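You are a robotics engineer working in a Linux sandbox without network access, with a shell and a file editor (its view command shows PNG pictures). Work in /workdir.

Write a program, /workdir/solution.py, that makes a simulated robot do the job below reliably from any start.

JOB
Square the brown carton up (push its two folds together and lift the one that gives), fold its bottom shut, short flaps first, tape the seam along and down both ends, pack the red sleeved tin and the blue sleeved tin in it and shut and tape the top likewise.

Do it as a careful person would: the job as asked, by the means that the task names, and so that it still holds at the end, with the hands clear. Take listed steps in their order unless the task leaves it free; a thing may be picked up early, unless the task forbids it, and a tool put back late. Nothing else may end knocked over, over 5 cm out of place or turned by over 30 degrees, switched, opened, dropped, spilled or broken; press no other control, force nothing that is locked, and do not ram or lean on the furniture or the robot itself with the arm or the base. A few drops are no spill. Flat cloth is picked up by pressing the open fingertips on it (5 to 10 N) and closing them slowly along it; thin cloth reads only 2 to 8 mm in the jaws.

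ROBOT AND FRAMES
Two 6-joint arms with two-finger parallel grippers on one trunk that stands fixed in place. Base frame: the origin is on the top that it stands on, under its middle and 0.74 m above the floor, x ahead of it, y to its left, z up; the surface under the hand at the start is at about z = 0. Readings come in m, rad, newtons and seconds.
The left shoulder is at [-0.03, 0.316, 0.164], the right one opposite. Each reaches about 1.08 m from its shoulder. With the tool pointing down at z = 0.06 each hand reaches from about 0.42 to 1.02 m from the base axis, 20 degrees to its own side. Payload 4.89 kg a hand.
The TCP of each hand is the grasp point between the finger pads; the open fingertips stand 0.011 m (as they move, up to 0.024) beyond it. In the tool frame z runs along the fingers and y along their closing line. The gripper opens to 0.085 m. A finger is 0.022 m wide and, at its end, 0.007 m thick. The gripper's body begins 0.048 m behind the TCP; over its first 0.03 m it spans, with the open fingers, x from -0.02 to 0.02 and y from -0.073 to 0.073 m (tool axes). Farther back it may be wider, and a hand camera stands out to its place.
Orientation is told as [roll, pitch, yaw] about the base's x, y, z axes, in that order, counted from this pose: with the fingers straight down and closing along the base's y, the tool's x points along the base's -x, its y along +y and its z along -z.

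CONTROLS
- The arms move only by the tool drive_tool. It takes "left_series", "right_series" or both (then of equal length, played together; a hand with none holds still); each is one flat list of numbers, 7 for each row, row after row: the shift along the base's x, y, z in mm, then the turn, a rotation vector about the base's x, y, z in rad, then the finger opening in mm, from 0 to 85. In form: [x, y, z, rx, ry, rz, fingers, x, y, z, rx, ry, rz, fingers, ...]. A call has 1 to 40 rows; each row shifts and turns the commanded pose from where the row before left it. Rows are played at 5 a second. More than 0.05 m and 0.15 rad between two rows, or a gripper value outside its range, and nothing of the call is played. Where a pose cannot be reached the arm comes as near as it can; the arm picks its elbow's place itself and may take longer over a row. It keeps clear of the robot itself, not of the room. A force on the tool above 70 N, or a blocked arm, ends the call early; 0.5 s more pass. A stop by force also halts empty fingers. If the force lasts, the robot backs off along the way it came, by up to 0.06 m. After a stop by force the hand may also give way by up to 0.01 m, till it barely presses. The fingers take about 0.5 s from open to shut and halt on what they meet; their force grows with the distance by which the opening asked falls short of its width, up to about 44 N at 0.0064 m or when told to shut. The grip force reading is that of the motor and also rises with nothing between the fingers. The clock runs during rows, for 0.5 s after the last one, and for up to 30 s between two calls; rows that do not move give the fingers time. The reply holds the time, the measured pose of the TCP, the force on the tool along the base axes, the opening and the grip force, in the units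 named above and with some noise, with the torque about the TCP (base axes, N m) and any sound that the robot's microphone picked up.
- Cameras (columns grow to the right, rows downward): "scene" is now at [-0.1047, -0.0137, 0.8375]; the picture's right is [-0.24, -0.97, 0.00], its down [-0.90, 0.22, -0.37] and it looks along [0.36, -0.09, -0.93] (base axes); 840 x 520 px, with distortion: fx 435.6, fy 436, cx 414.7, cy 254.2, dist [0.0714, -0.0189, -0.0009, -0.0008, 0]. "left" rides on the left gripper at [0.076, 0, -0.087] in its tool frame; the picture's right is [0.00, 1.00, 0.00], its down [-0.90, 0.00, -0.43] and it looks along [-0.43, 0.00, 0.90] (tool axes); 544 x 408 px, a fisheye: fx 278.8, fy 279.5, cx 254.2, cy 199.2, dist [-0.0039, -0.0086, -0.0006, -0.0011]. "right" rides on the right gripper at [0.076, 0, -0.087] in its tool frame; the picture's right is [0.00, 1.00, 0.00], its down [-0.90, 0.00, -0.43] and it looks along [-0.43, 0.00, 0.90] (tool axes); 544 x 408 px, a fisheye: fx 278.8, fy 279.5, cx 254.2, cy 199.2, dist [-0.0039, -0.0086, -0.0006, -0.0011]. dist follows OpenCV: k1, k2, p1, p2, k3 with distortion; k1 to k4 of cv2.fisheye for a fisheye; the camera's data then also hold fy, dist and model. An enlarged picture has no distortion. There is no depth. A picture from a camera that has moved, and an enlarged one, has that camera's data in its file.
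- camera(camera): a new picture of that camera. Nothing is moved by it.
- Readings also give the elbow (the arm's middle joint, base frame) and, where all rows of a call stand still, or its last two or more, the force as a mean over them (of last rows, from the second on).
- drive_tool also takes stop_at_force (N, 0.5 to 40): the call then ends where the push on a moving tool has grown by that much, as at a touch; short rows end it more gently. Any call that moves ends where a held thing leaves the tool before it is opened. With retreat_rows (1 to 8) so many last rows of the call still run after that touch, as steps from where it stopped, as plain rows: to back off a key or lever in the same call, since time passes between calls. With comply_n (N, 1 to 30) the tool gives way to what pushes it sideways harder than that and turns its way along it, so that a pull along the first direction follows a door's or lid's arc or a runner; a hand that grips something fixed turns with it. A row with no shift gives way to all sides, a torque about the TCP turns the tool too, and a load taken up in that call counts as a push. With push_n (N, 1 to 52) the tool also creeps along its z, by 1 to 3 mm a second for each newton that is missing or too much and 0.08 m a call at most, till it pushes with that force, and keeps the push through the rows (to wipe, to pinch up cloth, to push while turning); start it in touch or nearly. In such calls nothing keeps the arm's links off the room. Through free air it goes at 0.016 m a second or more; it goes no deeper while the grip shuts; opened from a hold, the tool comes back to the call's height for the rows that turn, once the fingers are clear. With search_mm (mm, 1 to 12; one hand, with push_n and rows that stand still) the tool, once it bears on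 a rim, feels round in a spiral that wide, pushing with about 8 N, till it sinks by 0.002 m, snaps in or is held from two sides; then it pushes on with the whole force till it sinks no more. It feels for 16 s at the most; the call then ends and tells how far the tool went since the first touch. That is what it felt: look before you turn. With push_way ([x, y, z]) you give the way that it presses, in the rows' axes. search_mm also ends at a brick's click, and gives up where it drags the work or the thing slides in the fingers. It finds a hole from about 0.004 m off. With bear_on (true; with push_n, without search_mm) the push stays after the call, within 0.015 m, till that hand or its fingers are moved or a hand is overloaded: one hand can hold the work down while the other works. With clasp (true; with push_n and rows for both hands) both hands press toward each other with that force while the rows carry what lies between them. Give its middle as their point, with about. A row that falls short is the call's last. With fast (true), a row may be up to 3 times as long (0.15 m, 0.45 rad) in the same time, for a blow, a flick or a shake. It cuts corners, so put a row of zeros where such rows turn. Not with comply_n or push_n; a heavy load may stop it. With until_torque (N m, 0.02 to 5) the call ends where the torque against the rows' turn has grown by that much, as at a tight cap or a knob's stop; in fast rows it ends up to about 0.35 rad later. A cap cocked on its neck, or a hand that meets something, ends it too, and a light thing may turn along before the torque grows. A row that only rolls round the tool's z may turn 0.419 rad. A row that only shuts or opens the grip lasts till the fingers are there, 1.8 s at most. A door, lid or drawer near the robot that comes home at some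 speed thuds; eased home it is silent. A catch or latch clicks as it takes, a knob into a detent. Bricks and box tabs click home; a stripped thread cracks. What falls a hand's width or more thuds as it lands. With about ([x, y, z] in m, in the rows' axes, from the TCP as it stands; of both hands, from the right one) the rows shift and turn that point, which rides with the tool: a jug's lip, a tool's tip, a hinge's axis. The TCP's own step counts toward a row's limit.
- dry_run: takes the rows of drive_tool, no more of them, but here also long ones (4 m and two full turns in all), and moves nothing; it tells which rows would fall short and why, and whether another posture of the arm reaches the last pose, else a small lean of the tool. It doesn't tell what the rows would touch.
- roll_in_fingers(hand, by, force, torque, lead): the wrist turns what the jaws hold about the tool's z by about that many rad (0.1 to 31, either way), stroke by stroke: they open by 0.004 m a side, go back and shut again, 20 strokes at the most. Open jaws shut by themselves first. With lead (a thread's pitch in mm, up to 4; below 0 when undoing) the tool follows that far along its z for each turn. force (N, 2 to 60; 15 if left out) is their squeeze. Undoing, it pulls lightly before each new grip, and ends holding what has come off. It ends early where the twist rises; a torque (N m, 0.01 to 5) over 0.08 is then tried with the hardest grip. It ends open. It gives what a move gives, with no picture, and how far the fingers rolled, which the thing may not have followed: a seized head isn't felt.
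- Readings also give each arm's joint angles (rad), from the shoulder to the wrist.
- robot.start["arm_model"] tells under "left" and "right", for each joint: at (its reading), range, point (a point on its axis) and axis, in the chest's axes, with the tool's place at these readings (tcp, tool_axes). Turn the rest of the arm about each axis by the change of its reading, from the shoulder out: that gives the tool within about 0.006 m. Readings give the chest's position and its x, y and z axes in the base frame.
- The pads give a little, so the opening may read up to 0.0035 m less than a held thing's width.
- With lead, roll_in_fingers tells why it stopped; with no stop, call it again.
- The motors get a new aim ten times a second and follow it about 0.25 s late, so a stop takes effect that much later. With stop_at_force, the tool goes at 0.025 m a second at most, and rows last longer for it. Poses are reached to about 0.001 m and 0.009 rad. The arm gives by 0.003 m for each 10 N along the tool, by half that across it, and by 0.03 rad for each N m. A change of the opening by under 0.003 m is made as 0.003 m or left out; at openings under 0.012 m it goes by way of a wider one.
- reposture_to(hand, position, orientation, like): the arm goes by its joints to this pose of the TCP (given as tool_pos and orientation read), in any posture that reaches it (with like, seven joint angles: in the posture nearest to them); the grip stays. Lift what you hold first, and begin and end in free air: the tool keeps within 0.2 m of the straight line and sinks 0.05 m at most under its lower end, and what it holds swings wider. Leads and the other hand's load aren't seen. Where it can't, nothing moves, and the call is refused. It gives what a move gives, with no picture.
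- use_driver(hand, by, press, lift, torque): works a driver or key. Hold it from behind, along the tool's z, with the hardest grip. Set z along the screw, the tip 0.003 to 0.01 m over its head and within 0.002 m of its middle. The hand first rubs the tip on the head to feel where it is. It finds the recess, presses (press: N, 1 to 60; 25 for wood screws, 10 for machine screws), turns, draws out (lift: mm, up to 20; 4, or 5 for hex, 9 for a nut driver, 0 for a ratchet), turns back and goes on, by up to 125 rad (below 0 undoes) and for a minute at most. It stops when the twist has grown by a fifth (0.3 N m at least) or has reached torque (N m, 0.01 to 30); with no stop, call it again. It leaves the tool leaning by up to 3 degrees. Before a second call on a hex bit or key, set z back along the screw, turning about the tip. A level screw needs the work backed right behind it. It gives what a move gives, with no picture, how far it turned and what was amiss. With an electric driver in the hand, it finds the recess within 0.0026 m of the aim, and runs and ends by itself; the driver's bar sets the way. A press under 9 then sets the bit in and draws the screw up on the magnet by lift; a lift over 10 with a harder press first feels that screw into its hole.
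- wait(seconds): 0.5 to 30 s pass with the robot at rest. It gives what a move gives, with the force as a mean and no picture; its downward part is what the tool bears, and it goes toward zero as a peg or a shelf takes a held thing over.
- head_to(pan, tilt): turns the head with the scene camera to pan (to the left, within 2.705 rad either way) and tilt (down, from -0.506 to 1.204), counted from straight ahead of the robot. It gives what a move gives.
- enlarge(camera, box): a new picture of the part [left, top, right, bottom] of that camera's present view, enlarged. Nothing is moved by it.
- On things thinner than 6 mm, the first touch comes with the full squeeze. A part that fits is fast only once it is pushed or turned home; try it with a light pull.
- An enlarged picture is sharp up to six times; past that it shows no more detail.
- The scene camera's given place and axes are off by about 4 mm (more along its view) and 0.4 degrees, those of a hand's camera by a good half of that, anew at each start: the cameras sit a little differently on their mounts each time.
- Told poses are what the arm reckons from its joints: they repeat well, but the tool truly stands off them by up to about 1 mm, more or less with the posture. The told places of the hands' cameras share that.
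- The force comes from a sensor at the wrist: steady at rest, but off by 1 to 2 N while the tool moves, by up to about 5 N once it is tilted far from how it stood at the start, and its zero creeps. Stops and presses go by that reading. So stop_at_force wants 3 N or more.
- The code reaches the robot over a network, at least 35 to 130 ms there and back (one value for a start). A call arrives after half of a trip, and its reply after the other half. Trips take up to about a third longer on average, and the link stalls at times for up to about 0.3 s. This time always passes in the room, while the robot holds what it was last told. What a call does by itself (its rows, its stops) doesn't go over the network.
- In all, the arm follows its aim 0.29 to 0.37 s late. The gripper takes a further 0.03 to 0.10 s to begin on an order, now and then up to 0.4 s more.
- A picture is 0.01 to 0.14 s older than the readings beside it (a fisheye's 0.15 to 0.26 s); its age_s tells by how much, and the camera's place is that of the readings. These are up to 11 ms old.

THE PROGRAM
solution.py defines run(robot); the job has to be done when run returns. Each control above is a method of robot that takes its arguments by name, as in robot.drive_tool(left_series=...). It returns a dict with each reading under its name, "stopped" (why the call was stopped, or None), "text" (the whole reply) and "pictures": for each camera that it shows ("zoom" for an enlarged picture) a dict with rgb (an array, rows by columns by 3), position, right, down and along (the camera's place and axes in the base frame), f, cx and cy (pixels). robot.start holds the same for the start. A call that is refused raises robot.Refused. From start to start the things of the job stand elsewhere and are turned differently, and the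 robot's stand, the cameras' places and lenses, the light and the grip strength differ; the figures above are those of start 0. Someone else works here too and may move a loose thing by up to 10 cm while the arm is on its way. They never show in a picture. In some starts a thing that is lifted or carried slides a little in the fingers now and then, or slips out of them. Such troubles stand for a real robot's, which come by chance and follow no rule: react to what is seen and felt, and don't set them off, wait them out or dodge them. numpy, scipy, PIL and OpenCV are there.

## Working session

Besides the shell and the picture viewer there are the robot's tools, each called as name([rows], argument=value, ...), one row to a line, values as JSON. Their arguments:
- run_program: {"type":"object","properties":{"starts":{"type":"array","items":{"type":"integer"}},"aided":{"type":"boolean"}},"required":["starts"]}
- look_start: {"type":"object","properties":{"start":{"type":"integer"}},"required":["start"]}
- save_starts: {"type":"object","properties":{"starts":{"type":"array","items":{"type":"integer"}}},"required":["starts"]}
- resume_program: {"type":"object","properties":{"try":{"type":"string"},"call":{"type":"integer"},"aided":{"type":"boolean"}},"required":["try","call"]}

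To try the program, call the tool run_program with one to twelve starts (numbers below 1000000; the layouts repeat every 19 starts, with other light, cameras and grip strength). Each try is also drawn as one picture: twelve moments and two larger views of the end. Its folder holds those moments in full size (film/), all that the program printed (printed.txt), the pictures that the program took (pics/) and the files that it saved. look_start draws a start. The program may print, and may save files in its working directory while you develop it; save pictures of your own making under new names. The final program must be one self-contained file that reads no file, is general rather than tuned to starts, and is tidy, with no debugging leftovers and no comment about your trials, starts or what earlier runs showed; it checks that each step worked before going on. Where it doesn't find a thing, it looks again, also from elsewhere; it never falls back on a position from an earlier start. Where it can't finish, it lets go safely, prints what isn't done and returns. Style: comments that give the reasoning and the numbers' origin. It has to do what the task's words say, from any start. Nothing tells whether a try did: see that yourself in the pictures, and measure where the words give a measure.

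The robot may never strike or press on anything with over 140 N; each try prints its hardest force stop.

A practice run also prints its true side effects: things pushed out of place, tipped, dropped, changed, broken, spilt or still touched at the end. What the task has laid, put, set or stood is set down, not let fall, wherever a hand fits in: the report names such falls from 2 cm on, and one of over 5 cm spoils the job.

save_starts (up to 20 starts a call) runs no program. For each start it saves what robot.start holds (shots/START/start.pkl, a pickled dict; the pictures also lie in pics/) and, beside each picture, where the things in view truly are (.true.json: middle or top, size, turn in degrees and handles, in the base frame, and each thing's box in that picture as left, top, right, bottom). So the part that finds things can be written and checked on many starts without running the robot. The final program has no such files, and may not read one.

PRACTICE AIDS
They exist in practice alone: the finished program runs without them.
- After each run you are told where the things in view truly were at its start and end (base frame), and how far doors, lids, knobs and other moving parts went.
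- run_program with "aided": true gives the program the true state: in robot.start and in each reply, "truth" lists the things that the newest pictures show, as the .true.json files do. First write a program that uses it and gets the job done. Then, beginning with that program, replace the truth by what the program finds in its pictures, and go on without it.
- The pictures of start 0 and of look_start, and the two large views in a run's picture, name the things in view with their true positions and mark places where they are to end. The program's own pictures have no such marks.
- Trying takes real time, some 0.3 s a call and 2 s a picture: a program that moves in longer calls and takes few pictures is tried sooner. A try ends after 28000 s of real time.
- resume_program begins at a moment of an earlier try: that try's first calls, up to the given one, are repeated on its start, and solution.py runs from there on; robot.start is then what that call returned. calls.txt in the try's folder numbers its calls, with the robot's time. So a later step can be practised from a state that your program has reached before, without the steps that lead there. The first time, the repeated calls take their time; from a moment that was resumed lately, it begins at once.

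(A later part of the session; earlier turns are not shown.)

```bash
cd /workdir; cat > /tmp/e081.py <<'E'
exec(open('/tmp/ed1.py').read())
f='d_see.py'
sub(f,'''        self.pan = self.overview = None
''','''        self.pans = HEAD_PANS
        self.pan = self.overview = None
''')
cut(f,"    def clear_view(self, pan=HEAD_PANS[0]):","    def scene_picture",'''    def clear_view(self, view=0):
        self.cell.fold_back(*self.cell.arms)
        if self.pan != self.pans[view]:
            self.pan = self.pans[view]
            self.robot.head_to(pan=self.pan, tilt=HEAD_TILT)

''')
cut(f,"    def look(self, pan=HEAD_PANS[0]):","    def calibrate",'''    def look(self, view=0):
        self.clear_view(view)
        picture = self.glance()
        if view == 0:
            self.overview = picture
        return picture

''')
sub(f,"picture = self.overview = Picture(","picture = Picture(")
sub(f,'''        for pan in HEAD_PANS:
            yield self.look(pan)
''','''        yield from map(self.look, range(len(self.pans)))
''')
sub(f,'''        pictures = [picture for picture in pictures if picture.model != "fisheye"]
''','''        if places["carton"][1, 3] < SHOULDER[1]:   # the job lies beyond the right arm, at the edge of the first view
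            self.pans = sorted(HEAD_PANS)
            places, more = self.find_things(list(OUTLINES), {})
            pictures += more
        pictures = [picture for picture in pictures if picture.model != "fisheye"]
''')
E
python /tmp/e081.py; python dev/build.py dev last=1
```

```text
(no output)
```

run_program(starts=[2], aided=true)

```text
start 2: the program ran to its end; ended at 31 s after 9 calls; force stops 0; side effects: none; picture: runs/081_start2/film.png
truly, at the start (base frame, m): red sleeved tin middle [0.213, -0.409, 0.021], turned -15.0 degrees; brown carton inside top [0.135, -0.673, 0.079], turned -44.0 degrees; blue sleeved tin middle [0.483, -0.457, 0.021], turned -83.0 degrees; leaflet middle [0.597, 0.05, 0.133], turned -90.0 degrees; red tape gun middle [0.268, -0.961, 0.029], turned 17.0 degrees; brown carton back bottom flap middle [0.212, -0.809, 0.011], turned to 0.0 degrees (shut 90.0, open 0.0); flat strap middle [0.466, 0.05, 0.015], turned -90.0 degrees; brown carton back wall middle [0.274, -0.745, 0.011], turned to 178.0 degrees (shut 90.0, open 0.0); flat strap middle [0.418, 0.05, 0.015], turned -90.0 degrees; brown carton front bottom flap middle [0.104, -0.704, 0.002], turned to 0.0 degrees (shut 90.0, open 0.0); brown carton left bottom flap middle [0.089, -0.684, 0.008], turned to 0.0 degrees (shut 90.0, open 0.0); brown carton right top flap middle [0.351, -0.702, 0.004], turned to -0.0 degrees (shut 90.0, open 0.0); brown carton back top flap middle [0.336, -0.682, 0.011], turned to 0.0 degrees (shut 90.0, open 0.0); round pie tin middle [0.62, -0.27, 0.023], turned -90.0 degrees; end handle middle [0.425, -0.218, 0.009], turned -90.0 degrees; brown carton left wall middle [0.148, -0.623, 0.008], turned to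 2.0 degrees (shut 90.0, open 0.0)
truly, at the end (base frame, m): brown carton middle [0.166, -0.641, 0.002], turned -44.0 degrees; red sleeved tin middle [0.213, -0.409, 0.021], turned -15.0 degrees; brown carton inside top [0.135, -0.673, 0.079], turned -44.0 degrees; blue sleeved tin middle [0.483, -0.457, 0.021], turned -83.0 degrees
truly, parts that move: brown carton back bottom flap turns from 90 (shut) to 0 (open) degrees: 0 at the start, 0 to 0 on the way, 0 at the end; brown carton back wall turns from 90 (shut) to 0 (open) degrees: 178 at the start, 178 to 178 on the way, 178 at the end; brown carton front bottom flap turns from 90 (shut) to 0 (open) degrees: 0 at the start, 0 to 0 on the way, 0 at the end; brown carton left bottom flap turns from 90 (shut) to 0 (open) degrees: 0 at the start, 0 to 0 on the way, 0 at the end; brown carton right top flap turns from 90 (shut) to 0 (open) degrees: -0 at the start, -0 to -0 on the way, -0 at the end; brown carton back top flap turns from 90 (shut) to 0 (open) degrees: 0 at the start, 0 to 0 on the way, 0 at the end; brown carton left wall turns from 90 (shut) to 0 (open) degrees: 2 at the start, 2 to 2 on the way, 2 at the end
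done
steps 0@0 real 34
```

```bash
cd /workdir; grep '^  ' runs/081_start2/log.txt; cat > /tmp/m2.py <<'E'
import sys; sys.path.insert(0,'/workdir/dev')
from see import *
import kmock
j=job_at('081',1); pickle.dump((j.places,j.cell.blocks['bench'],j.cell.clutter),open('/workdir/dev/surv/2.pkl','wb'))
print([(mm(b[0]),b[1]) for b in j.cell.blocks['bench']])
t=kmock.true_map(2)[0]; im=np.dstack([np.where(j.cell.clutter>0,255,90),np.where(t>0,255,90),255+0*t]).astype('u1')
for n,p in j.places.items():
    pts=S.apply(p,(S.CARTON_POINTS if n=='carton' else S.BALLS[n])[:,:3])
    for u in np.rint((pts[:,:2]-S.MAP_LOW)/S.MAP_STEP).astype(int): im[u[0],u[1]]=0
im=cv2.resize(im[::-1,::-1],None,fx=2.2,fy=2.2,interpolation=0)
l,D=list(logged('081'))[-1]; sheet([masked(picture_of(l,D),D),im],1,836)
E
python /tmp/m2.py
```

```text
  find gun (287 -974 48.8) 0.48 true -
  find red tin (215 -411 78.4) 0.49 true (213 -409 75.0)
  find blue tin (482 -459 -172.8) 0.50 true (483 -457 7.0)
  find carton (165 -644 -44.1) 0.62 true -
  find gun (270 -960 17.9) 0.54 true -
  find red tin (214 -409 75.1) 0.49 true (213 -409 75.0)
  find blue tin (482 -456 6.3) 0.50 true (483 -457 7.0)
  find carton (165 -641 -44.2) 0.60 true -
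[('(771 0 0.0)', array([0.1, 2. , 2. ])), ('(577 50 0.2)', array([0.01 , 0.21 , 0.148])), ('(567 -727 0.4)', array([0.01 , 0.21 , 0.148])), ('(578 52 0.1)', array([0.01 , 0.21 , 0.148])), ('(567 -724 0.3)', array([0.01 , 0.21 , 0.148]))]
```

View /workdir/v/a.png

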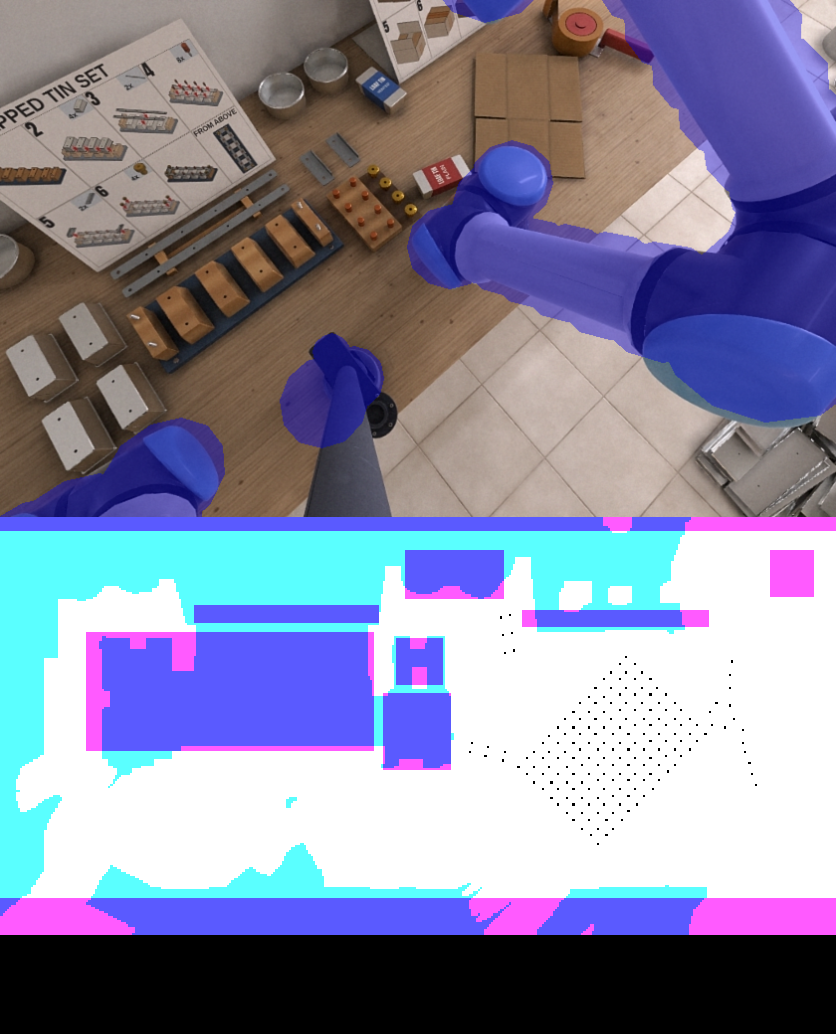

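```bash
cd /workdir; cat > /tmp/e082.py <<'E'
exec(open('/tmp/ed1.py').read())
f='d_see.py'
sub(f,'''HEAD_PANS, HEAD_TILT = (-0.15, -0.7, 0.4), 1.2   # the first looks at the table between the arms''',
'''HEAD_TURNS = (-0.15, 1.2), (-0.7, 1.06), (0.4, 1.2)   # pan and tilt: to the table between the arms, to its right and to its left''')
sub(f,'''        self.pans = HEAD_PANS
        self.pan = self.overview = None
''','''        self.turns = HEAD_TURNS  # the first shows where the work is done
        self.turned = self.overview = None
''')
sub(f,'''        if self.pan != self.pans[view]:
            self.pan = self.pans[view]
            self.robot.head_to(pan=self.pan, tilt=HEAD_TILT)
''','''        if self.turned != self.turns[view]:
            self.turned = pan, tilt = self.turns[view]
            self.robot.head_to(pan=pan, tilt=tilt)
''')
sub(f,"range(len(self.pans))","range(len(self.turns))")
sub(f,"self.pans = sorted(HEAD_PANS)","self.turns = sorted(HEAD_TURNS)")
f='e_job.py'
cut(f,"# The gun's handle lies too near the right arm's base","PACKING_GRIPS =",'''# The gun's handle lies too near the right arm's base for an upright hand, so that hand leans over the
# roll, the farther back the more it leans. For taping a hand comes from behind the handle; the right
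# one's last joint has the range for that only with its camera underneath.
TAPING_GRIPS = {"left": gun_grip(-44, 1, -0.05), "right": gun_grip(-44, -1, -0.062)}
GUN_GRIPS = [gun_grip(lean, camera, at) for lean, at in ((22, -0.054), (30, -0.058), (12, -0.05), (0, -0.045), (40, -0.07), (-22, -0.05))
             for camera in (1, -1)] + [TAPING_GRIPS["left"]]
''')
sub(f,'''For taping the hand is at the end of its reach and leant far, so it comes straight down."""
    return raised(tool, APPROACH) if is_near(grip, TAPING_GRIP, 0.02, 15)''','''For taping the left hand is at the end of its reach and leant far, so it comes straight down."""
    return raised(tool, APPROACH) if is_near(grip, TAPING_GRIPS["left"], 0.02, 15)''')
cut(f,"def taping_outline(box, grip):","def fold_edge",'')
sub(f,'''        self.left, self.right = cell.arms

    @contextmanager''','''        self.left, self.right = cell.arms
        self.give_work_to(self.left)

    def give_work_to(self, arm):
        """Have this arm tape and pack, and the other one hold the box.

        The left one does so between the arms; the right one in front of its base, taping towards itself.
        """
        self.worker, self.helper, self.taping_grip = arm, self.cell.other(arm), TAPING_GRIPS[arm.side]
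        self.area, self.taping_turn = (0 * Z, 0) if arm is self.left else (np.array([0.09, -0.44, 0]), 180)

    def grid(self, *ranges):
        """Places on the table at all these x, y and yaws; x and y count from the worker's area."""
        return np.array([on_table(*self.area + place) for place in product(*ranges)])

    @contextmanager''')
sub(f,"from which the left hand can take it, the best","from which the worker can take it, the best")
sub(f,"self.handling(self.left, name, spots[order], grip)","self.handling(self.worker, name, spots[order], grip)")
sub(f,'''        spots = [on_table(*spot) for spot in product(sweep(-0.04, 0.56, 0.012), sweep(-0.2, 0.35, 0.012), (0, 45, 90, 135))]
        spots.sort(key=lambda spot: norm(spot[:3, 3] - place[:3, 3]))
''','''        spots = self.grid(sweep(-0.04, 0.56, 0.012), sweep(-0.2 if self.worker is self.left else -0.5, 0.35, 0.012), (0, 45, 90, 135))
        spots = spots[np.argsort(norm(spots[:, :3, 3] - place[:3, 3]), kind="stable")]
''')
sub(f,"self.parking(name, np.array(spots), PACKING_GRIPS","self.parking(name, spots, PACKING_GRIPS")
sub(f,'''where the left hand can take it for taping, and the right one to take it home."""
        spots, rooms = self.parking("gun", GUN_SPOTS, [TAPING_GRIP], reserved)
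''','''where the worker can take it for taping, and the right hand to take it home."""
        spots = self.grid(sweep(0.13, 0.43, 0.015), sweep(-0.52, -0.16, 0.015), np.arange(100, 320, 10) + self.taping_turn)
        spots, rooms = self.parking("gun", spots, [self.taping_grip], reserved)
''')
cut(f,'''        The seam has to lie about diagonal''','''        order = np.argsort(cost - np.minimum(room, PLENTY))''','''        The seam has to lie about diagonal, so that the worker has the gun at its own side.
        """
        sites, grip = self.grid(sweep(0.26, 0.365, 0.015), sweep(-0.2, 0.01, 0.015), (45, 35, 55)), self.taping_grip
        free = self.floor_room(sites, footprint(-0.125, 0.125, OUTER[1]))
        sites, free = sites[free > 0.01], free[free > 0.01]
        moves = [Move(self.taping_outline(upside_down(site), grip) + self.taping_outline(Box(site, (-1,)), grip)) for site in sites]
        with self.supposing(without=["gun"]):
            room = np.minimum(self.cell.rate(self.worker, moves, HANDLE_WIDTH, load_of("gun", grip)), free)
        cost = [0.03 * norm((table_place(site) - self.area - [0.29, 0, 45]) * [1, 0.7, 0.003]) for site in sites]
''')
sub(f,"places = [on_table(*place) for place in product(sweep(0.21, 0.33, 0.03), sweep(-0.2, 0.04, 0.04), (25, 5))]\n        places = sorted(np.array(places)[",
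 "places = self.grid(sweep(0.21, 0.33, 0.03), sweep(-0.2, 0.04, 0.04), (25, 5))\n        places = sorted(places[")
sub(f,'''        sites = [on_table(*site) for site in product(sweep(0.18, 0.33, 0.015), sweep(-0.24, 0.14, 0.02), (-90, -83, -76, -68, -60, -100))]
        return np.array(sites)[''','''        sites = self.grid(sweep(0.18, 0.33, 0.015), sweep(-0.24, 0.14, 0.02), (-90, -83, -76, -68, -60, -100))
        return sites[''')
cut(f,"    def taping(self, box, grip=TAPING_GRIP):","    def peeking",'''    def taping_frame(self, box):
        """The box's ground frame with x the way that the tape runs."""
        return box.ground() @ on_table(0, 0, self.taping_turn)

    def taping_outline(self, box, grip):
        """The tool's main poses in taping: five while a hand holds ahead of it, then five with that hand behind."""
        top = box.top()
        wall, over = OUTER[0] + ROLLER_RADIUS, top + ROLLER_RADIUS
        return [self.taping_frame(box) @ gun_pose(*where) @ grip for where in (
            (-wall - 0.03, top - LEG, START_TILT), (-wall, top - LEG, START_TILT), (-wall, top - 0.03, START_TILT),
            (-wall, over, START_TILT), (-0.07, over, START_TILT + 5), (0.06, over, 40), (wall, over, END_TILT),
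            (wall, top - LEG, END_TILT), (wall, top - LEG, CUT_TILT), (wall + 0.03, top - LEG, CUT_TILT))]

    def taping(self, box, grip=None):
        """The outline of the worker's move with the gun, and the helper's holds ahead of it and behind it."""
        grip = self.taping_grip if grip is None else grip

        def hold(beside, opening, *ranges):
            """The open hand across the seam, a fingertip on each long flap."""
            tools = [self.taping_frame(box) @ touching(np.array([at, 0, box.top()]), turn(Z, yaw) @ leaning(X, lean, camera * X), opening, -Z)
                     for at, yaw, lean, camera in product(*ranges, (1, -1))]
            return self.cell.choose(self.helper, [Move([raised(tool, 0.07), tool]) for tool in tools], opening, work="box", beside=beside)

        with self.supposing(without=["gun"], box=box.body()):
            taper = self.cell.choose(self.worker, [Move(self.taping_outline(box, grip))], HANDLE_WIDTH, load_of("gun", grip), "box")
            if self.helper is self.right:
                ahead = hold(taper.balls[:5], 0.065, (0.05, 0.07, 0.03), (-20, -35, 0, -50), (40, 25, 55, 10))
            else:   # the left hand reaches that far only when leant back towards its base
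                ahead = hold(taper.balls[:5], OPEN, (0.05, 0.06), (-130, -125, -120), (55, 40, 65))
            return taper, ahead, hold(taper.balls[5:], 0.065, (-0.075, -0.06), (180, 165, 195, 150, 210), (40, 25, 55, 10))

''')
sub(f,'''"""The left hand's move that lays a tin''','''"""The worker's move that lays a tin''')
sub(f,'return self.cell.choose(self.left, [Move(poses)], 2 * TIN[1]','return self.cell.choose(self.worker, [Move(poses)], 2 * TIN[1]')
sub(f,'''            self.cell.travel(self.left, self.plan.packing(self.box, 1).poses[0], OPEN)
            self.packed |= self.eyes.tins_in(self.box, self.left)''','''            self.cell.travel(self.plan.worker, self.plan.packing(self.box, 1).poses[0], OPEN)
            self.packed |= self.eyes.tins_in(self.box, self.plan.worker)''')
sub(f,"or that the left hand cannot take as","or that the worker cannot take as")
sub(f,'self.plan.handling(self.left, "gun", [self.places["gun"]], TAPING_GRIP)','self.plan.handling(self.plan.worker, "gun", [self.places["gun"]], self.plan.taping_grip)')
sub(f,"Lay the gun where the left hand can take it","Lay the gun where the worker can take it")
sub(f,'''            self.taping_site, taping = plan.taping_site(gun)
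''','''            try:
                self.taping_site, taping = plan.taping_site(gun)
            except Trouble:   # there is no room between the arms
                plan.give_work_to(self.right)
                self.taping_site, taping = plan.taping_site(gun)
''')
s=open('/workdir/src/'+f).read(); i=s.index("    def tape(self):"); j=s.index("    # ---- the whole"); t=s[i:j]
t=t.replace("cell, box, left, right = self.cell, self.box, self.left, self.right\n        ground, top, spot = box.ground(),","cell, box, plan = self.cell, self.box, self.plan\n        worker, helper = plan.worker, plan.helper\n        ground, top, spot = plan.taping_frame(box),")
t=t.replace("cell, left = self.cell, self.left","cell, worker = self.cell, self.plan.worker").replace("TAPING_GRIP","plan.taping_grip").replace("self.plan.taping(","plan.taping(")
t=t.replace('''        above, inside, _, _, *push = self.plan.packing(self.box, 1).poses
''','''        cell, worker = self.cell, self.plan.worker
        above, inside, _, _, *push = self.plan.packing(self.box, 1).poses
''').replace("self.cell.travel(self.left","cell.travel(worker").replace("self.cell.drive({self.left","cell.drive({worker")
t=re.sub(r'\bleft\b','worker',t); t=re.sub(r'\bright\b','helper',t)
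open('/workdir/src/'+f,'w').write(s[:i]+t+s[j:])
E
python /tmp/e082.py; diff /tmp/src_079/e_job.py src/e_job.py | grep '^>' | tail -60 | cut -c1-170
sed -i 's/job.eyes.mount,job.eyes.pan,SPY.last/job.eyes.mount,(job.eyes.turned,job.eyes.turns,job.plan.worker.side),SPY.last/; s/job.eyes.mount,job.eyes.pan=n,blocks,clutter,mount,pan; /job.eyes.mount,(job.eyes.turned,job.eyes.turns,w)=n,blocks,clutter,mount,pan; job.plan.give_work_to(getattr(job,w)); /' dev/spy.py
sed -i "s/if len(arm.load): log('      roller'.*/if len(arm.load): g=j.plan.taping_frame(j.box); log('      roller',np.round(apply(inverse(g)@arm.tool@inverse(j.held[arm.side][1]),ROLLER)*1000,1),'F',np.round(g[:3,:3].T@(arm.force-a[-1]),1))/" dev/spy.py
sed -i "s/    j.box=j.box and box_of(j.box); j.shapes/    if isinstance(pan,tuple): j.plan.give_work_to(getattr(j,pan[2]))\n&/" dev/see.py
OMP_NUM_THREADS=1 python dev/kmock.py 2 | sed 's/np.float64//g'
```

```text
>         def hold(beside, opening, *ranges):
>             tools = [self.taping_frame(box) @ touching(np.array([at, 0, box.top()]), turn(Z, yaw) @ leaning(X, lean, camera * X), opening, -Z)
>                      for at, yaw, lean, camera in product(*ranges, (1, -1))]
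>             return self.cell.choose(self.helper, [Move([raised(tool, 0.07), tool]) for tool in tools], opening, work="box", beside=beside)
>             taper = self.cell.choose(self.worker, [Move(self.taping_outline(box, grip))], HANDLE_WIDTH, load_of("gun", grip), "box")
>             if self.helper is self.right:
>                 ahead = hold(taper.balls[:5], 0.065, (0.05, 0.07, 0.03), (-20, -35, 0, -50), (40, 25, 55, 10))
>             else:   # the left hand reaches that far only when leant back towards its base
>                 ahead = hold(taper.balls[:5], OPEN, (0.05, 0.06), (-130, -125, -120), (55, 40, 65))
>             return taper, ahead, hold(taper.balls[5:], 0.065, (-0.075, -0.06), (180, 165, 195, 150, 210), (40, 25, 55, 10))
>         """The worker's move that lays a tin lengthwise in one of two opposite corners, and then pushes it to the wall.
>             return self.cell.choose(self.worker, [Move(poses)], 2 * TIN[1], work="box")
>             self.cell.travel(self.plan.worker, self.plan.packing(self.box, 1).poses[0], OPEN)
>             self.packed |= self.eyes.tins_in(self.box, self.plan.worker)
>         """Move each tin that is in the way, or that the worker cannot take as it has to for packing."""
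>         return self.plan.handling(self.plan.worker, "gun", [self.places["gun"]], self.plan.taping_grip)[0] > 0.002
>         """Lay the gun where the worker can take it for taping; if it has fallen into a corner, draw it out first."""
>             try:
>                 self.taping_site, taping = plan.taping_site(gun)
>             except Trouble:   # there is no room between the arms
>                 plan.give_work_to(self.right)
>                 self.taping_site, taping = plan.taping_site(gun)
>         cell, box, plan = self.cell, self.box, self.plan
>         worker, helper = plan.worker, plan.helper
>         ground, top, spot = plan.taping_frame(box), box.top(), self.places["gun"]
>         grip = self.pick(worker, "gun", [plan.taping_grip])
>         self.lift(worker, "gun", grip)
>             return apply(inverse(ground) @ worker.tool @ inverse(grip), ROLLER)
>                 cell.drive({worker: [offset @ goal]}, 0.005, settle=True)
>                 cell.press(worker, direction, force, (goal - tool(*where))[:3, 3] @ direction / force, unloaded)
>                 offset = pose((worker.aim - goal)[:3, 3])
>             free = helper.force
>             cell.drive({helper: [raised(move.poses[1], -0.004)]}, 0.008, settle=True)
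>             cell.press(helper, -Z, 16, 0.0003, free)
>         cell.travel(worker, tool(-wall - 0.04, top - LEG, START_TILT))
>         grip = self.eyes.grip_on_gun(worker, grip)
>         if not is_near(grip, plan.taping_grip, 0.012, 10):   # farther, and the pads are no longer full on the handle
>         _, ahead, behind = plan.taping(box, grip)
>         cell.begin(ahead, staying=worker)
>         cell.drive({worker: [tool(-wall - 0.015, top - LEG - 0.002, START_TILT)]}, 0.008, settle=True)
>         unloaded, cell.heard = worker.force, ""
>         cell.drive({worker: [tool(-wall + 0.009, over + 0.004, START_TILT), tool(-0.095, over + 0.004, START_TILT)]}, 0.003)
>         cell.fold_back(helper)
>         cell.begin(behind, staying=worker)
>         cell.drive({worker: [offset @ tool(0.098, over, END_TILT, -7 * Z), tool(wall - 0.007, over - 0.003, END_TILT),
>         unloaded = worker.force   # the sensor's zero has shifted with the tilt
>             cell.drive({worker: [offset @ tool(wall, top - LEG, tilt, -4.7 * X)]}, 0.005, 0.03)
>         cell.drive({worker: [tool(wall + 0.03, top - LEG, tilt)]}, 0.008)
>         self.put(worker, spot)
>         cell, worker = self.cell, self.plan.worker
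>         self.lift(worker, name, self.pick(worker, name, PACKING_GRIPS))
>         cell.travel(worker, above)
>         cell.drive({worker: [inside, aside]}, 0.008, 0.05, guard=8)
>         cell.lower(worker, down, 12)
>         self.open(worker, worker.width + 0.008)
>         cell.drive({worker: [aside, inside, above]}, 0.015, 0.08)
>         cell, worker = self.cell, self.plan.worker
>         cell.travel(worker, above, SHUT)
>         cell.drive({worker: [inside, *push]}, 0.008, 0.04, guard=10)
>         cell.drive({worker: [inside, above]}, 0.015, 0.08)
2  FAIL plan: Trouble('no room to tape the box') [('choose_sites', 1560), ('taping_site', 1036), ('best', 956)] sim 9 cpu 8 n0     
```

```bash
cd /workdir; cat > /tmp/l2i.py <<'E'
import sys; sys.path.insert(0,'/workdir/dev')
from see import *
import kmock
from itertools import product
X,Y,Z=S.X,S.Y,S.Z
rob=kmock.Rob(2); job=S.Job(rob); cell,plan=job.cell,job.plan; L,R=cell.arms
places,cell.blocks['bench'],cell.clutter=pickle.load(open('/workdir/dev/surv/2.pkl','rb')); plan.give_work_to(R)
def room(f):
    try:
        r=f(); r=r if isinstance(r,(list,tuple)) else [r]
        return '/'.join('%d'%(1000*m.room) for m in r)
    except S.Trouble as e: return '-'+str(e)[4:5]
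def taper(box):
    with plan.supposing(box=box.body()): return cell.choose(R,[S.Move(plan.taping_outline(box,plan.taping_grip))],S.HANDLE_WIDTH,S.load_of('gun',plan.taping_grip),'box')
if __name__=='__main__':
  for x,y,yaw in product((0.35,0.37,0.39,0.41),(-0.45,-0.47,-0.49),(35,45,55,65)):
    site=S.on_table(x,y,yaw); fr=plan.floor_room([site],S.footprint(-0.104,0.104,S.OUTER[1]))[0]
    if fr<0.003: continue
    a,b=S.upside_down(site),S.Box(site,(-1,))
    print(x,y,yaw,'%d %d'%(fr*1000,1000*plan.floor_room([site],S.footprint(-0.125,0.125,S.OUTER[1]))[0]),*['%s: %s %s'%(n,room(lambda: f(a)),room(lambda: f(b))) for n,f in zip('tTSL',(taper,plan.taping,plan.short_folding,plan.long_folding))],'P',*[room(lambda: plan.packing(b,c)) for c in (1,-1)],flush=True)
E
OMP_NUM_THREADS=1 python /tmp/l2i.py
```

```text
0.35 -0.45 35 15 5 t: -r -r T: -r -r S: -a -a L: -a -a P 12 12
0.35 -0.45 45 10 0 t: -r 18 T: -r 18/6/44 S: 23/23 23/23 L: -a -a P 12 12
0.35 -0.47 35 35 25 t: -r 6 T: -r 6/11/41 S: -a 9/9 L: -a -a P 12 12
0.35 -0.47 45 28 15 t: 2 26 T: 2/4/41 -l S: 14/14 15/15 L: -a -a P 12 12
0.35 -0.47 55 15 5 t: 25 34 T: -l -l S: 30/30 25/25 L: -l -a P 12 12
0.35 -0.47 65 15 0 t: 38 26 T: -l -l S: 24/24 19/19 L: -l -l P 12 12
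0.35 -0.49 35 22 21 t: -r 17 T: -r 17/6/26 S: -a 4/4 L: -a -a P 12 12
0.35 -0.49 45 37 35 t: 16 37 T: 16/0/26 -l S: 15/15 23/23 L: -a -a P 12 12
0.35 -0.49 55 35 20 t: 36 41 T: -l -l S: 20/20 23/23 L: -l -a P 12 12
0.35 -0.49 65 35 20 t: 44 42 T: -l -l S: 26/26 23/23 L: -l -l P 12 12
0.37 -0.45 35 15 5 t: -r 0 T: -r 0/17/34 S: 3/3 23/23 L: -a -a P 12 12
0.37 -0.45 45 10 0 t: 8 23 T: 8/14/22 23/11/37 S: 22/22 26/26 L: -a -a P 12 12
0.37 -0.45 55 10 0 t: 21 21 T: 21/4/44 21/2/44 S: 25/25 24/24 L: -l -a P 12 12
0.37 -0.47 35 27 25 t: -r 18 T: -r 18/17/31 S: -a 11/11 L: -a -a P 12 12
0.37 -0.47 45 30 15 t: 22 23 T: 22/9/29 23/9/29 S: 21/21 23/23 L: -a -a P 12 12
0.37 -0.47 55 25 10 t: 21 21 T: 21/0/44 21/2/44 S: 25/25 21/21 L: -l -a P 12 12
0.37 -0.47 65 15 5 t: 26 26 T: -l -l S: 25/25 24/24 L: -l -l P 12 12
0.37 -0.49 35 11 13 t: 5 28 T: 5/14/22 28/11/44 S: -a -a L: -a -a P 12 12
0.37 -0.49 45 24 24 t: 23 23 T: 23/6/32 23/6/44 S: 5/5 29/29 L: -a -a P 12 12
0.37 -0.49 55 34 30 t: 21 21 T: -l -l S: 35/35 25/25 L: -l -a P 12 12
0.37 -0.49 65 35 22 t: 26 26 T: -l -l S: 25/25 24/24 L: -l -l P 12 12
0.39 -0.45 35 15 5 t: -r 12 T: -r 12/20/21 S: -a 17/17 L: -a -a P 12 12
0.39 -0.45 45 10 0 t: 3 3 T: 3/17/44 3/17/25 S: 27/27 25/25 L: -a -a P 12 12
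0.39 -0.45 55 10 0 t: 1 1 T: 1/9/44 1/11/41 S: 25/25 24/24 L: -l -a P 12 12
0.39 -0.45 65 7 0 t: 6 6 T: 6/4/44 6/0/44 S: 24/24 24/24 L: -l -a P 12 12
0.39 -0.47 35 15 16 t: 7 12 T: 7/21/37 12/19/33 S: -a 1/1 L: -a -a P 12 12
0.39 -0.47 45 23 15 t: 3 3 T: 3/14/38 3/9/18 S: 11/11 22/22 L: -a -a P 12 12
0.39 -0.47 55 29 10 t: 1 1 T: 1/6/37 1/6/38 S: 20/20 25/25 L: -l -a P 12 12
0.39 -0.47 65 22 15 t: 6 6 T: 6/0/44 -l S: 25/25 24/24 L: -l -a P 12 12
0.39 -0.49 35 6 3 t: 12 12 T: 12/20/22 12/17/30 S: -a -a L: -a -a P 12 12
0.39 -0.49 45 10 10 t: 3 3 T: 3/13/22 3/11/32 S: -a 19/19 L: -a -a P 12 12
0.39 -0.49 55 17 20 t: 1 1 T: 1/6/21 1/6/35 S: 26/26 25/25 L: -l -a P 12 12
0.39 -0.49 65 23 22 t: 6 6 T: -l -l S: 23/23 19/19 L: -l -a P 12 12
0.41 -0.45 35 15 5 t: -r -r T: -r -r S: -a 3/3 L: -a -a P 12 12
0.41 -0.45 45 10 0 t: -r -r T: -r -r S: 16/16 25/25 L: -a -a P 12 12
0.41 -0.45 55 10 0 t: -r -r T: -r -r S: 25/25 19/19 L: -a -a P 12 12
0.41 -0.45 65 10 0 t: -r -r T: -r -r S: 25/25 24/24 L: -l -a P 12 12
0.41 -0.47 35 7 8 t: -r -r T: -r -r S: -a -a L: -a -a P 12 12
0.41 -0.47 45 13 9 t: -r -r T: -r -r S: 1/1 25/25 L: -a -a P 12 12
0.41 -0.47 55 12 10 t: -r -r T: -r -r S: 32/32 25/25 L: -a -a P 12 12
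0.41 -0.47 65 13 14 t: -r -r T: -r -r S: 25/25 24/24 L: -l -a P 12 12
0.41 -0.49 55 7 2 t: -r -r T: -r -r S: 16/16 20/20 L: -a -a P 12 12
0.41 -0.49 65 4 8 t: -r -r T: -r -r S: 35/35 25/25 L: -l -a P 12 12
```

```bash
cd /workdir; cat > /tmp/l2j.py <<'E'
exec(open('/tmp/l2i.py').read().split("if __name__")[0])
site=S.on_table(0.37,-0.47,45)
for box in S.upside_down(site),S.Box(site,(-1,)):
  ground,top=box.ground(),box.top()
  with plan.supposing(box=box.body(*[([0, side * S.INNER[1], top], [S.INNER[0], S.CARD, S.FLAP]) for side in (1, -1)])):
    for arm,side,end in (L,1,1),(L,1,-1),(L,-1,1),(R,-1,1),(R,-1,-1),(R,1,1),(R,1,-1):
        crease,folded=box.long_flap(side); P=[]
        for grip in S.corner_grips(end*side):
            poses = [crease @ S.pose(0 * Z, S.turn(X, angle)) @ grip for angle in (*np.linspace(folded, 48, 7), 32, 18)]
            P.append(S.Move([S.drawn_back(poses[0], 0.06), *poses, S.drawn_back(poses[-1], 0.06)]))
        r=cell.rate(arm,P,0.03,work='box',beside=S.NO_LOAD); o=cell.other(arm)
        K=list(product((0.03,0.02),(0,10,20,30),(-1,1)))
        H=[S.Move([S.raised(h,0.11),h]) for off,lean,camera in K for h in [ground @ S.touching(np.array([0,-side*off, top - 2 * S.CARD]), S.leaning(-side*Y, lean, camera * Y), S.OPEN, -Z)]]
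        h=cell.rate(o,H,S.OPEN,work='box',beside=S.NO_LOAD)
        B=np.array([[min(p.room,m.room,S.room_between(m.balls[None],p.balls)[0]) for m in H] for p in P]); i,k=np.unravel_index(B.argmax(),B.shape)
        print(arm.side,side,end,(r*1000).round().astype(int),(h*1000).round().astype(int)[:8],'best %d'%(B.max()*1000),i,K[k])
        if (arm,side,end)==(L,1,1):
            i=r.argmax()
            for k in (0,1): print('    ',why(cell,R,H[k].poses[0],other=P[i].balls[4]),why(cell,R,H[k].poses[1],other=P[i].balls[4]))
E
OMP_NUM_THREADS=1 python /tmp/l2j.py | sed 's/np.float64//g'
```

```text
left 1 1 [-1000 -1000 -1000 -1000 -1000 -1000] [16 15 12  8  8  6  3 17] best -1000 0 (0.03, 0, -1)
     {'own': 16, 'arms': ('fingers', 'links', 78, 50)} {'own': 16, 'box': ('fingers', -11), 'arms': ('links', 'links', 40, 35)}
     {'own': 117, 'arms': ('fingers', 'links', 78, 50)} {'own': 112, 'box': ('fingers', -11), 'arms': ('links', 'links', 40, 35)}
left 1 -1 [-1000 -1000 -1000 -1000 -1000 -1000] [16 15 12  8  8  6  3 17] best -1000 0 (0.03, 0, -1)
left -1 1 [-1000 -1000 -1000 -1000 -1000 -1000] [15 30  8 23  6 25 17 18] best -1000 0 (0.03, 0, -1)
right -1 1 [  -56 -1000   -42 -1000   -69 -1000] [-1000 -1000 -1000 -1000     6     6    17    18] best -98 0 (0.03, 30, -1)
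right -1 -1 [-1000   -29 -1000   -53 -1000   -11] [-1000 -1000 -1000 -1000     6     6    17    18] best -76 5 (0.03, 20, -1)
right 1 1 [-1 -1 -4 -4  5  5] [-1000 -1000 -1000 -1000 -1000 -1000 -1000 -1000] best -1000 0 (0.03, 0, -1)
right 1 -1 [-183 -183 -152 -152 -218 -218] [-1000 -1000 -1000 -1000 -1000 -1000 -1000 -1000] best -1000 0 (0.03, 0, -1)
left 1 1 [-1000 -1000 -1000 -1000   -31   -31] [16 15 12  8  8  6  3 17] best -31 4 (0.03, 0, -1)
     {'own': 16, 'arms': ('fingers', 'links', 84, 50)} {'own': 16, 'box': ('fingers', -11), 'arms': ('links', 'links', 45, 40)}
     {'own': 117, 'arms': ('fingers', 'links', 84, 50)} {'own': 85, 'box': ('fingers', -11), 'arms': ('links', 'links', 45, 40)}
left 1 -1 [-1000 -1000 -1000 -1000 -1000 -1000] [16 15 12  8  8  6  3 17] best -1000 0 (0.03, 0, -1)
left -1 1 [-1000 -1000 -1000 -1000 -1000 -1000] [ 15  30   8  23   6  25 -50 -50] best -1000 0 (0.03, 0, -1)
right -1 1 [  -56 -1000   -42 -1000   -69 -1000] [-1000 -1000 -1000 -1000     6    25    17    18] best -73 0 (0.02, 30, -1)
right -1 -1 [-1000   -43 -1000   -63 -1000   -11] [-1000 -1000 -1000 -1000     6    25    17    18] best -34 5 (0.02, 20, -1)
right 1 1 [ -1  -1  -4  -4 -24 -24] [-1000 -1000 -1000 -1000 -1000 -1000 -1000 -1000] best -1000 0 (0.03, 0, -1)
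right 1 -1 [-314 -314 -303 -303 -322 -322] [-1000 -1000 -1000 -1000 -1000 -1000 -1000 -1000] best -1000 0 (0.03, 0, -1)
```

```bash
cd /workdir; cat > /tmp/l2k.py <<'E'
exec(open('/tmp/l2i.py').read().split("if __name__")[0])
def parts(box):
  ground,top=box.ground(),box.top()
  with plan.supposing(box=box.body(*[([0, side * S.INNER[1], top], [S.INNER[0], S.CARD, S.FLAP]) for side in (1, -1)])):
        crease,folded=box.long_flap(1); P=[]
        for grip in S.corner_grips(1):
            poses = [crease @ S.pose(0 * Z, S.turn(X, angle)) @ grip for angle in (*np.linspace(folded, 48, 7), 32, 18)]
            P.append(S.Move([S.drawn_back(poses[0], 0.06), *poses, S.drawn_back(poses[-1], 0.06)]))
        r=cell.rate(L,P,0.03,work='box',beside=S.NO_LOAD)
        K=list(product((0,5),(-1,1)))
        H=[S.Move([S.raised(h,0.11),h]) for lean,camera in K for h in [ground @ S.touching(np.array([0,-0.03, top - 2 * S.CARD]), S.leaning(-Y, lean, camera * Y), S.OPEN, -Z)]]
        h=cell.rate(R,H,S.OPEN,work='box',beside=S.NO_LOAD)
        B=np.array([[min(p.room,m.room,S.room_between(m.balls[None],p.balls)[0]) for m in H] for p in P]); i,k=np.unravel_index(B.argmax(),B.shape)
  def shutting(outward,asides):
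            hinge, found = outward * S.INNER[1] + Z * (top - S.CARD), []
            for key in product((35, 25, 45), asides, range(4)):
                lean,aside,camera=key[0],key[1],(outward, -outward, X, -X)[key[2]]
                rotation = S.turn(Y, aside) @ S.leaning(outward, lean, camera)
                poses = [S.flap_hand(ground, hinge, outward, rotation, angle) for angle in (-20, *S.sweep(-5, 93, 10), 60, 30)]
                found.append(S.Move([S.pose(ground[:3, :3] @ outward * 0.03 + Z * 0.03) @ poses[0], *poses, S.raised(poses[-1], 0.06)],key))
            return found
  with plan.supposing(box=box.body()):
        A=shutting(-Y,(0,20,-20)); a=cell.rate(R,A,0,work='box',beside=P[i].balls[-4:]); first=A[cell.merit(a).argmax()]
        C=shutting(Y,(0,20,-20,40)); c=cell.rate(L,C,0,work='box',beside=first.balls[-4:])
  return '%4d %4d (%4d) %4d %4d %s'%(r.max()*1000,h.max()*1000,B.max()*1000,a.max()*1000,c.max()*1000,C[c.argmax()].way)
for x,y,yaw in product((0.33,0.36,0.39),(-0.44,-0.46,-0.48),(55,65,75,90)):
    site=S.on_table(x,y,yaw); fr=plan.floor_room([site],S.footprint(-0.104,0.104,S.OUTER[1]))[0]
    if fr<0.008: continue
    a,b=S.upside_down(site),S.Box(site,(-1,))
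    print(x,y,yaw,'%2d'%(fr*1000),parts(a),'|',parts(b),'S',room(lambda: plan.short_folding(a)),room(lambda: plan.short_folding(b)),'P',room(lambda: plan.packing(b,1)),flush=True)
E
OMP_NUM_THREADS=1 python /tmp/l2k.py | sed 's/np.float64//g'
```

```text
0.33 -0.46 75 15   29   30 (  23)   44   -3 (35, 0, 2) |   29   30 ( -10)   29    0 (45, 20, 0) S 17/17 2/2 P 4
0.33 -0.46 90 25   44   30 (  10)   33   -3 (45, 40, 2) |   44   30 ( -29)   33  -13 (35, 20, 0) S 9/9 1/1 P 10
0.33 -0.48 55 25   31   15 (  15)   44  -15 (45, -20, 2) |    6   15 (   6)   44  -20 (35, -20, 2) S 25/25 21/21 P 12
0.33 -0.48 65 25   31   30 (  30)   44   -5 (45, 0, 0) |   31   30 (   7)   40   -2 (35, 0, 2) S 21/21 4/4 P 12
0.33 -0.48 75 35   30   30 (  21)   43    0 (45, 20, 2) |   30   30 ( -14)   27  -10 (45, 20, 0) S 20/20 3/3 P 12
0.33 -0.48 90 45   44   30 (  13)   33   -4 (25, 20, 0) |   44   30 ( -30)   33   -9 (25, 20, 0) S 14/14 4/4 P 12
0.36 -0.44 90 10   44   30 (  30)   16   -2 (45, 20, 0) |   44   30 (   4)   16   -7 (45, 40, 2) S 24/24 20/20 P 12
0.36 -0.46 55 11   20   15 (  15)   44   -1 (35, -20, 0) |   -8   15 (  -8)   44   -2 (35, -20, 2) S 25/25 24/24 P 12
0.36 -0.46 75 15   29   30 (  29)   44   -4 (45, 0, 2) |   29   30 (  26)   24   -3 (35, 0, 2) S 24/24 24/24 P 12
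0.36 -0.46 90 30   44   30 (  30)   16    0 (35, 20, 0) |   44   30 (   3)   16   -8 (35, 20, 0) S 24/24 21/21 P 12
0.36 -0.48 55 29   19   15 (  15)   44   -7 (35, -20, 2) |  -10   15 ( -10)   44  -11 (35, -20, 0) S 24/24 25/25 P 12
0.36 -0.48 65 25   32   21 (  21)   44  -26 (45, -20, 0) |   13   21 (  13)   42   -3 (45, 0, 2) S 25/25 24/24 P 12
0.36 -0.48 75 35   29   30 (  29)   44  -13 (35, 0, 0) |   29   30 (  22)   24   -4 (45, 20, 0) S 24/24 21/21 P 12
0.36 -0.48 90 50   44   30 (  30)   16  -13 (45, 40, 2) |   44   30 (  -1)   16   -2 (25, 20, 2) S 24/24 24/24 P 12
0.39 -0.44 90 10   44   30 (  30)  -13    0 (45, 20, 0) |   41   30 (  30)  -13   -3 (45, 40, 2) S 24/24 24/24 P 12
0.39 -0.46 55 20    6   15 (   6)   44    0 (25, -20, 2) |  -17   15 ( -17)   38    3 (25, 40, 1) S 25/25 20/20 P 12
0.39 -0.46 65 14   31   15 (  15)   44   -7 (45, -20, 0) |   -5   15 (  -5)   15  -17 (35, -20, 0) S 25/25 24/24 P 12
0.39 -0.46 75 15   28   30 (  28)   19   -1 (45, 0, 2) |   17   30 (  17)   -1   -8 (45, 0, 2) S 24/24 24/24 P 12
0.39 -0.46 90 20   44   30 (  30)  -13  -13 (45, 20, 0) |   36   30 (  30)  -13   -2 (35, 20, 0) S 24/24 24/24 P 12
0.39 -0.48 55 23    4   15 (   4)   44   -2 (35, -20, 2) |  -19   15 ( -19)   39    3 (25, 40, 1) S 34/34 25/25 P 12
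0.39 -0.48 65 26   29   15 (  15)   44  -21 (45, -20, 0) |   -8   15 (  -8)   16  -28 (45, -20, 0) S 25/25 24/24 P 12
0.39 -0.48 75 26   28   30 (  28)   20   -5 (35, 0, 2) |   12   30 (  12)   -1   -3 (25, 0, 2) S 22/22 24/24 P 12
0.39 -0.48 90 20   44   30 (  30)  -13   -7 (35, 20, 0) |   31   30 (  29)  -13    0 (35, 40, 0) S 24/24 24/24 P 12
```

```bash
cd /workdir; python - <<'E'
s=open('/tmp/l2k.py').read()
s=s.replace("def shutting(outward,asides):","def shutting(outward,asides,along=0,leans=(35,25,45)):").replace("outward * S.INNER[1] + Z * (top - S.CARD), []","outward * S.INNER[1] + Z * (top - S.CARD)+X*along, []").replace("product((35, 25, 45), asides","product(leans, asides")
s=s.replace("C=shutting(Y,(0,20,-20,40)); c=cell.rate(L,C,0,work='box',beside=first.balls[-4:])","C=shutting(Y,(20,35,50),0.06,(35,25,15)); c=cell.rate(L,C,0,work='box',beside=first.balls[-4:]); C2=shutting(Y,(20,35,50),0,(35,25,15)); c2=cell.rate(L,C2,0,work='box',beside=first.balls[-4:])")
s=s.replace("C[c.argmax()].way)","(C[c.argmax()].way,round(c2.max()*1000),first.way))").replace("product((0.33,0.36,0.39),(-0.44,-0.46,-0.48),(55,65,75,90))","product((0.35,0.365,0.38),(-0.46,-0.475),(65,70,75,80))")
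open('/tmp/l2k.py','w').write(s)
E
OMP_NUM_THREADS=1 python /tmp/l2k.py | sed 's/np.float64//g'
```

```text
0.35 -0.46 70 10   29   29 (  29)   44  -11 ((15, 50, 1), -50, (35, -20, 0)) |   29   29 (  25)   34  -12 ((15, 50, 1), -51, (35, -20, 1)) S 22/22 23/23 P 12
0.35 -0.46 75 15   29   30 (  29)   42  -16 ((15, 50, 1), -26, (25, 0, 1)) |   29   30 (  14)   28  -19 ((15, 50, 1), -35, (25, 0, 1)) S 19/19 23/23 P 12
0.35 -0.46 80 20   35   30 (  30)   32  -26 ((15, 35, 2), -35, (25, 0, 0)) |   33   30 (   4)   26  -35 ((15, 50, 1), -46, (25, 0, 1)) S 25/25 23/23 P 12
0.35 -0.475 65 20   32   22 (  22)   44   -6 ((15, 50, 1), -49, (35, -20, 0)) |   21   22 (  21)   41   -7 ((15, 50, 1), -46, (35, -20, 1)) S 22/22 20/20 P 12
0.35 -0.475 70 25   29   30 (  29)   44  -21 ((15, 50, 1), -50, (35, -20, 0)) |   29   30 (  21)   33  -17 ((15, 50, 1), -52, (35, -20, 1)) S 23/23 19/19 P 12
0.35 -0.475 75 30   29   30 (  29)   39  -25 ((15, 50, 1), -29, (25, 0, 0)) |   29   30 (  11)   28  -27 ((15, 50, 1), -39, (25, 0, 1)) S 21/21 20/20 P 12
0.35 -0.475 80 35   38   30 (  30)   30  -29 ((15, 50, 2), -42, (25, 0, 0)) |   34   30 (   2)   24  -35 ((15, 50, 3), -52, (25, 0, 1)) S 20/20 20/20 P 12
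0.365 -0.46 70 10   29   24 (  24)   44   13 ((15, 50, 1), -17, (25, 0, 1)) |   25   24 (  24)   28   11 ((15, 50, 1), -20, (25, 0, 1)) S 24/24 24/24 P 12
0.365 -0.46 75 15   29   30 (  29)   43   -4 ((15, 50, 1), -14, (25, 0, 2)) |   29   30 (  29)   20  -16 ((15, 50, 1), -41, (25, -20, 1)) S 24/24 24/24 P 12
0.365 -0.46 80 20   33   30 (  30)   32  -38 ((15, 50, 1), -46, (25, -20, 0)) |   32   30 (  22)   13  -36 ((15, 50, 1), -52, (25, -20, 1)) S 24/24 23/23 P 12
0.365 -0.475 65 20   33   16 (  16)   44    6 ((15, 50, 1), -38, (35, -20, 1)) |   10   16 (  10)   38   22 ((15, 50, 1), -14, (25, 0, 1)) S 25/25 24/24 P 12
0.365 -0.475 70 25   29   30 (  29)   44    4 ((15, 50, 1), -19, (25, 0, 1)) |   21   30 (  21)   28    2 ((15, 50, 1), -22, (25, 0, 1)) S 24/24 24/24 P 12
0.365 -0.475 75 30   29   30 (  29)   43  -12 ((15, 50, 1), -17, (25, 0, 2)) |   29   30 (  27)   20  -26 ((15, 50, 1), -45, (25, -20, 1)) S 24/24 24/24 P 12
0.365 -0.475 80 35   35   30 (  30)   32  -41 ((15, 35, 2), -52, (25, -20, 0)) |   33   30 (  20)   13  -44 ((15, 50, 1), -56, (25, -20, 1)) S 24/24 24/24 P 12
0.38 -0.46 65 10   35   15 (  15)   44   24 ((15, 50, 1), -18, (35, -20, 2)) |    2   15 (   2)   24   30 ((15, 50, 1), -10, (25, -20, 1)) S 22/22 24/24 P 12
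0.38 -0.46 70 10   30   19 (  19)   39   14 ((15, 50, 1), -20, (25, -20, 0)) |   14   19 (  14)   15   14 ((15, 50, 1), -24, (25, -20, 1)) S 24/24 24/24 P 12
0.38 -0.46 75 15   28   30 (  28)   29   -7 ((15, 50, 1), -23, (25, -20, 1)) |   23   30 (  23)    7   -5 ((15, 50, 1), -27, (25, -20, 1)) S 24/24 24/24 P 12
0.38 -0.46 80 20   32   30 (  30)   17  -25 ((15, 35, 2), -33, (25, -20, 2)) |   30   30 (  30)    0  -25 ((15, 50, 1), -39, (25, -20, 1)) S 24/24 24/24 P 12
0.38 -0.475 65 22   34   15 (  15)   44   20 ((15, 50, 1), -25, (35, -20, 2)) |    0   15 (   0)   24   25 ((15, 50, 1), -16, (25, -20, 1)) S 25/25 24/24 P 12
0.38 -0.475 70 25   29   27 (  27)   39    4 ((15, 50, 1), -17, (25, -20, 0)) |   11   27 (  11)   15    5 ((15, 50, 1), -20, (25, -20, 1)) S 20/20 24/24 P 12
0.38 -0.475 75 30   29   30 (  29)   30  -16 ((15, 50, 1), -28, (25, -20, 1)) |   20   30 (  20)    7  -14 ((15, 50, 1), -32, (25, -20, 1)) S 24/24 24/24 P 12
0.38 -0.475 80 35   32   30 (  30)   17  -28 ((15, 50, 2), -40, (25, -20, 2)) |   26   30 (  26)    0  -33 ((15, 50, 1), -43, (25, -20, 1)) S 24/24 24/24 P 12
```

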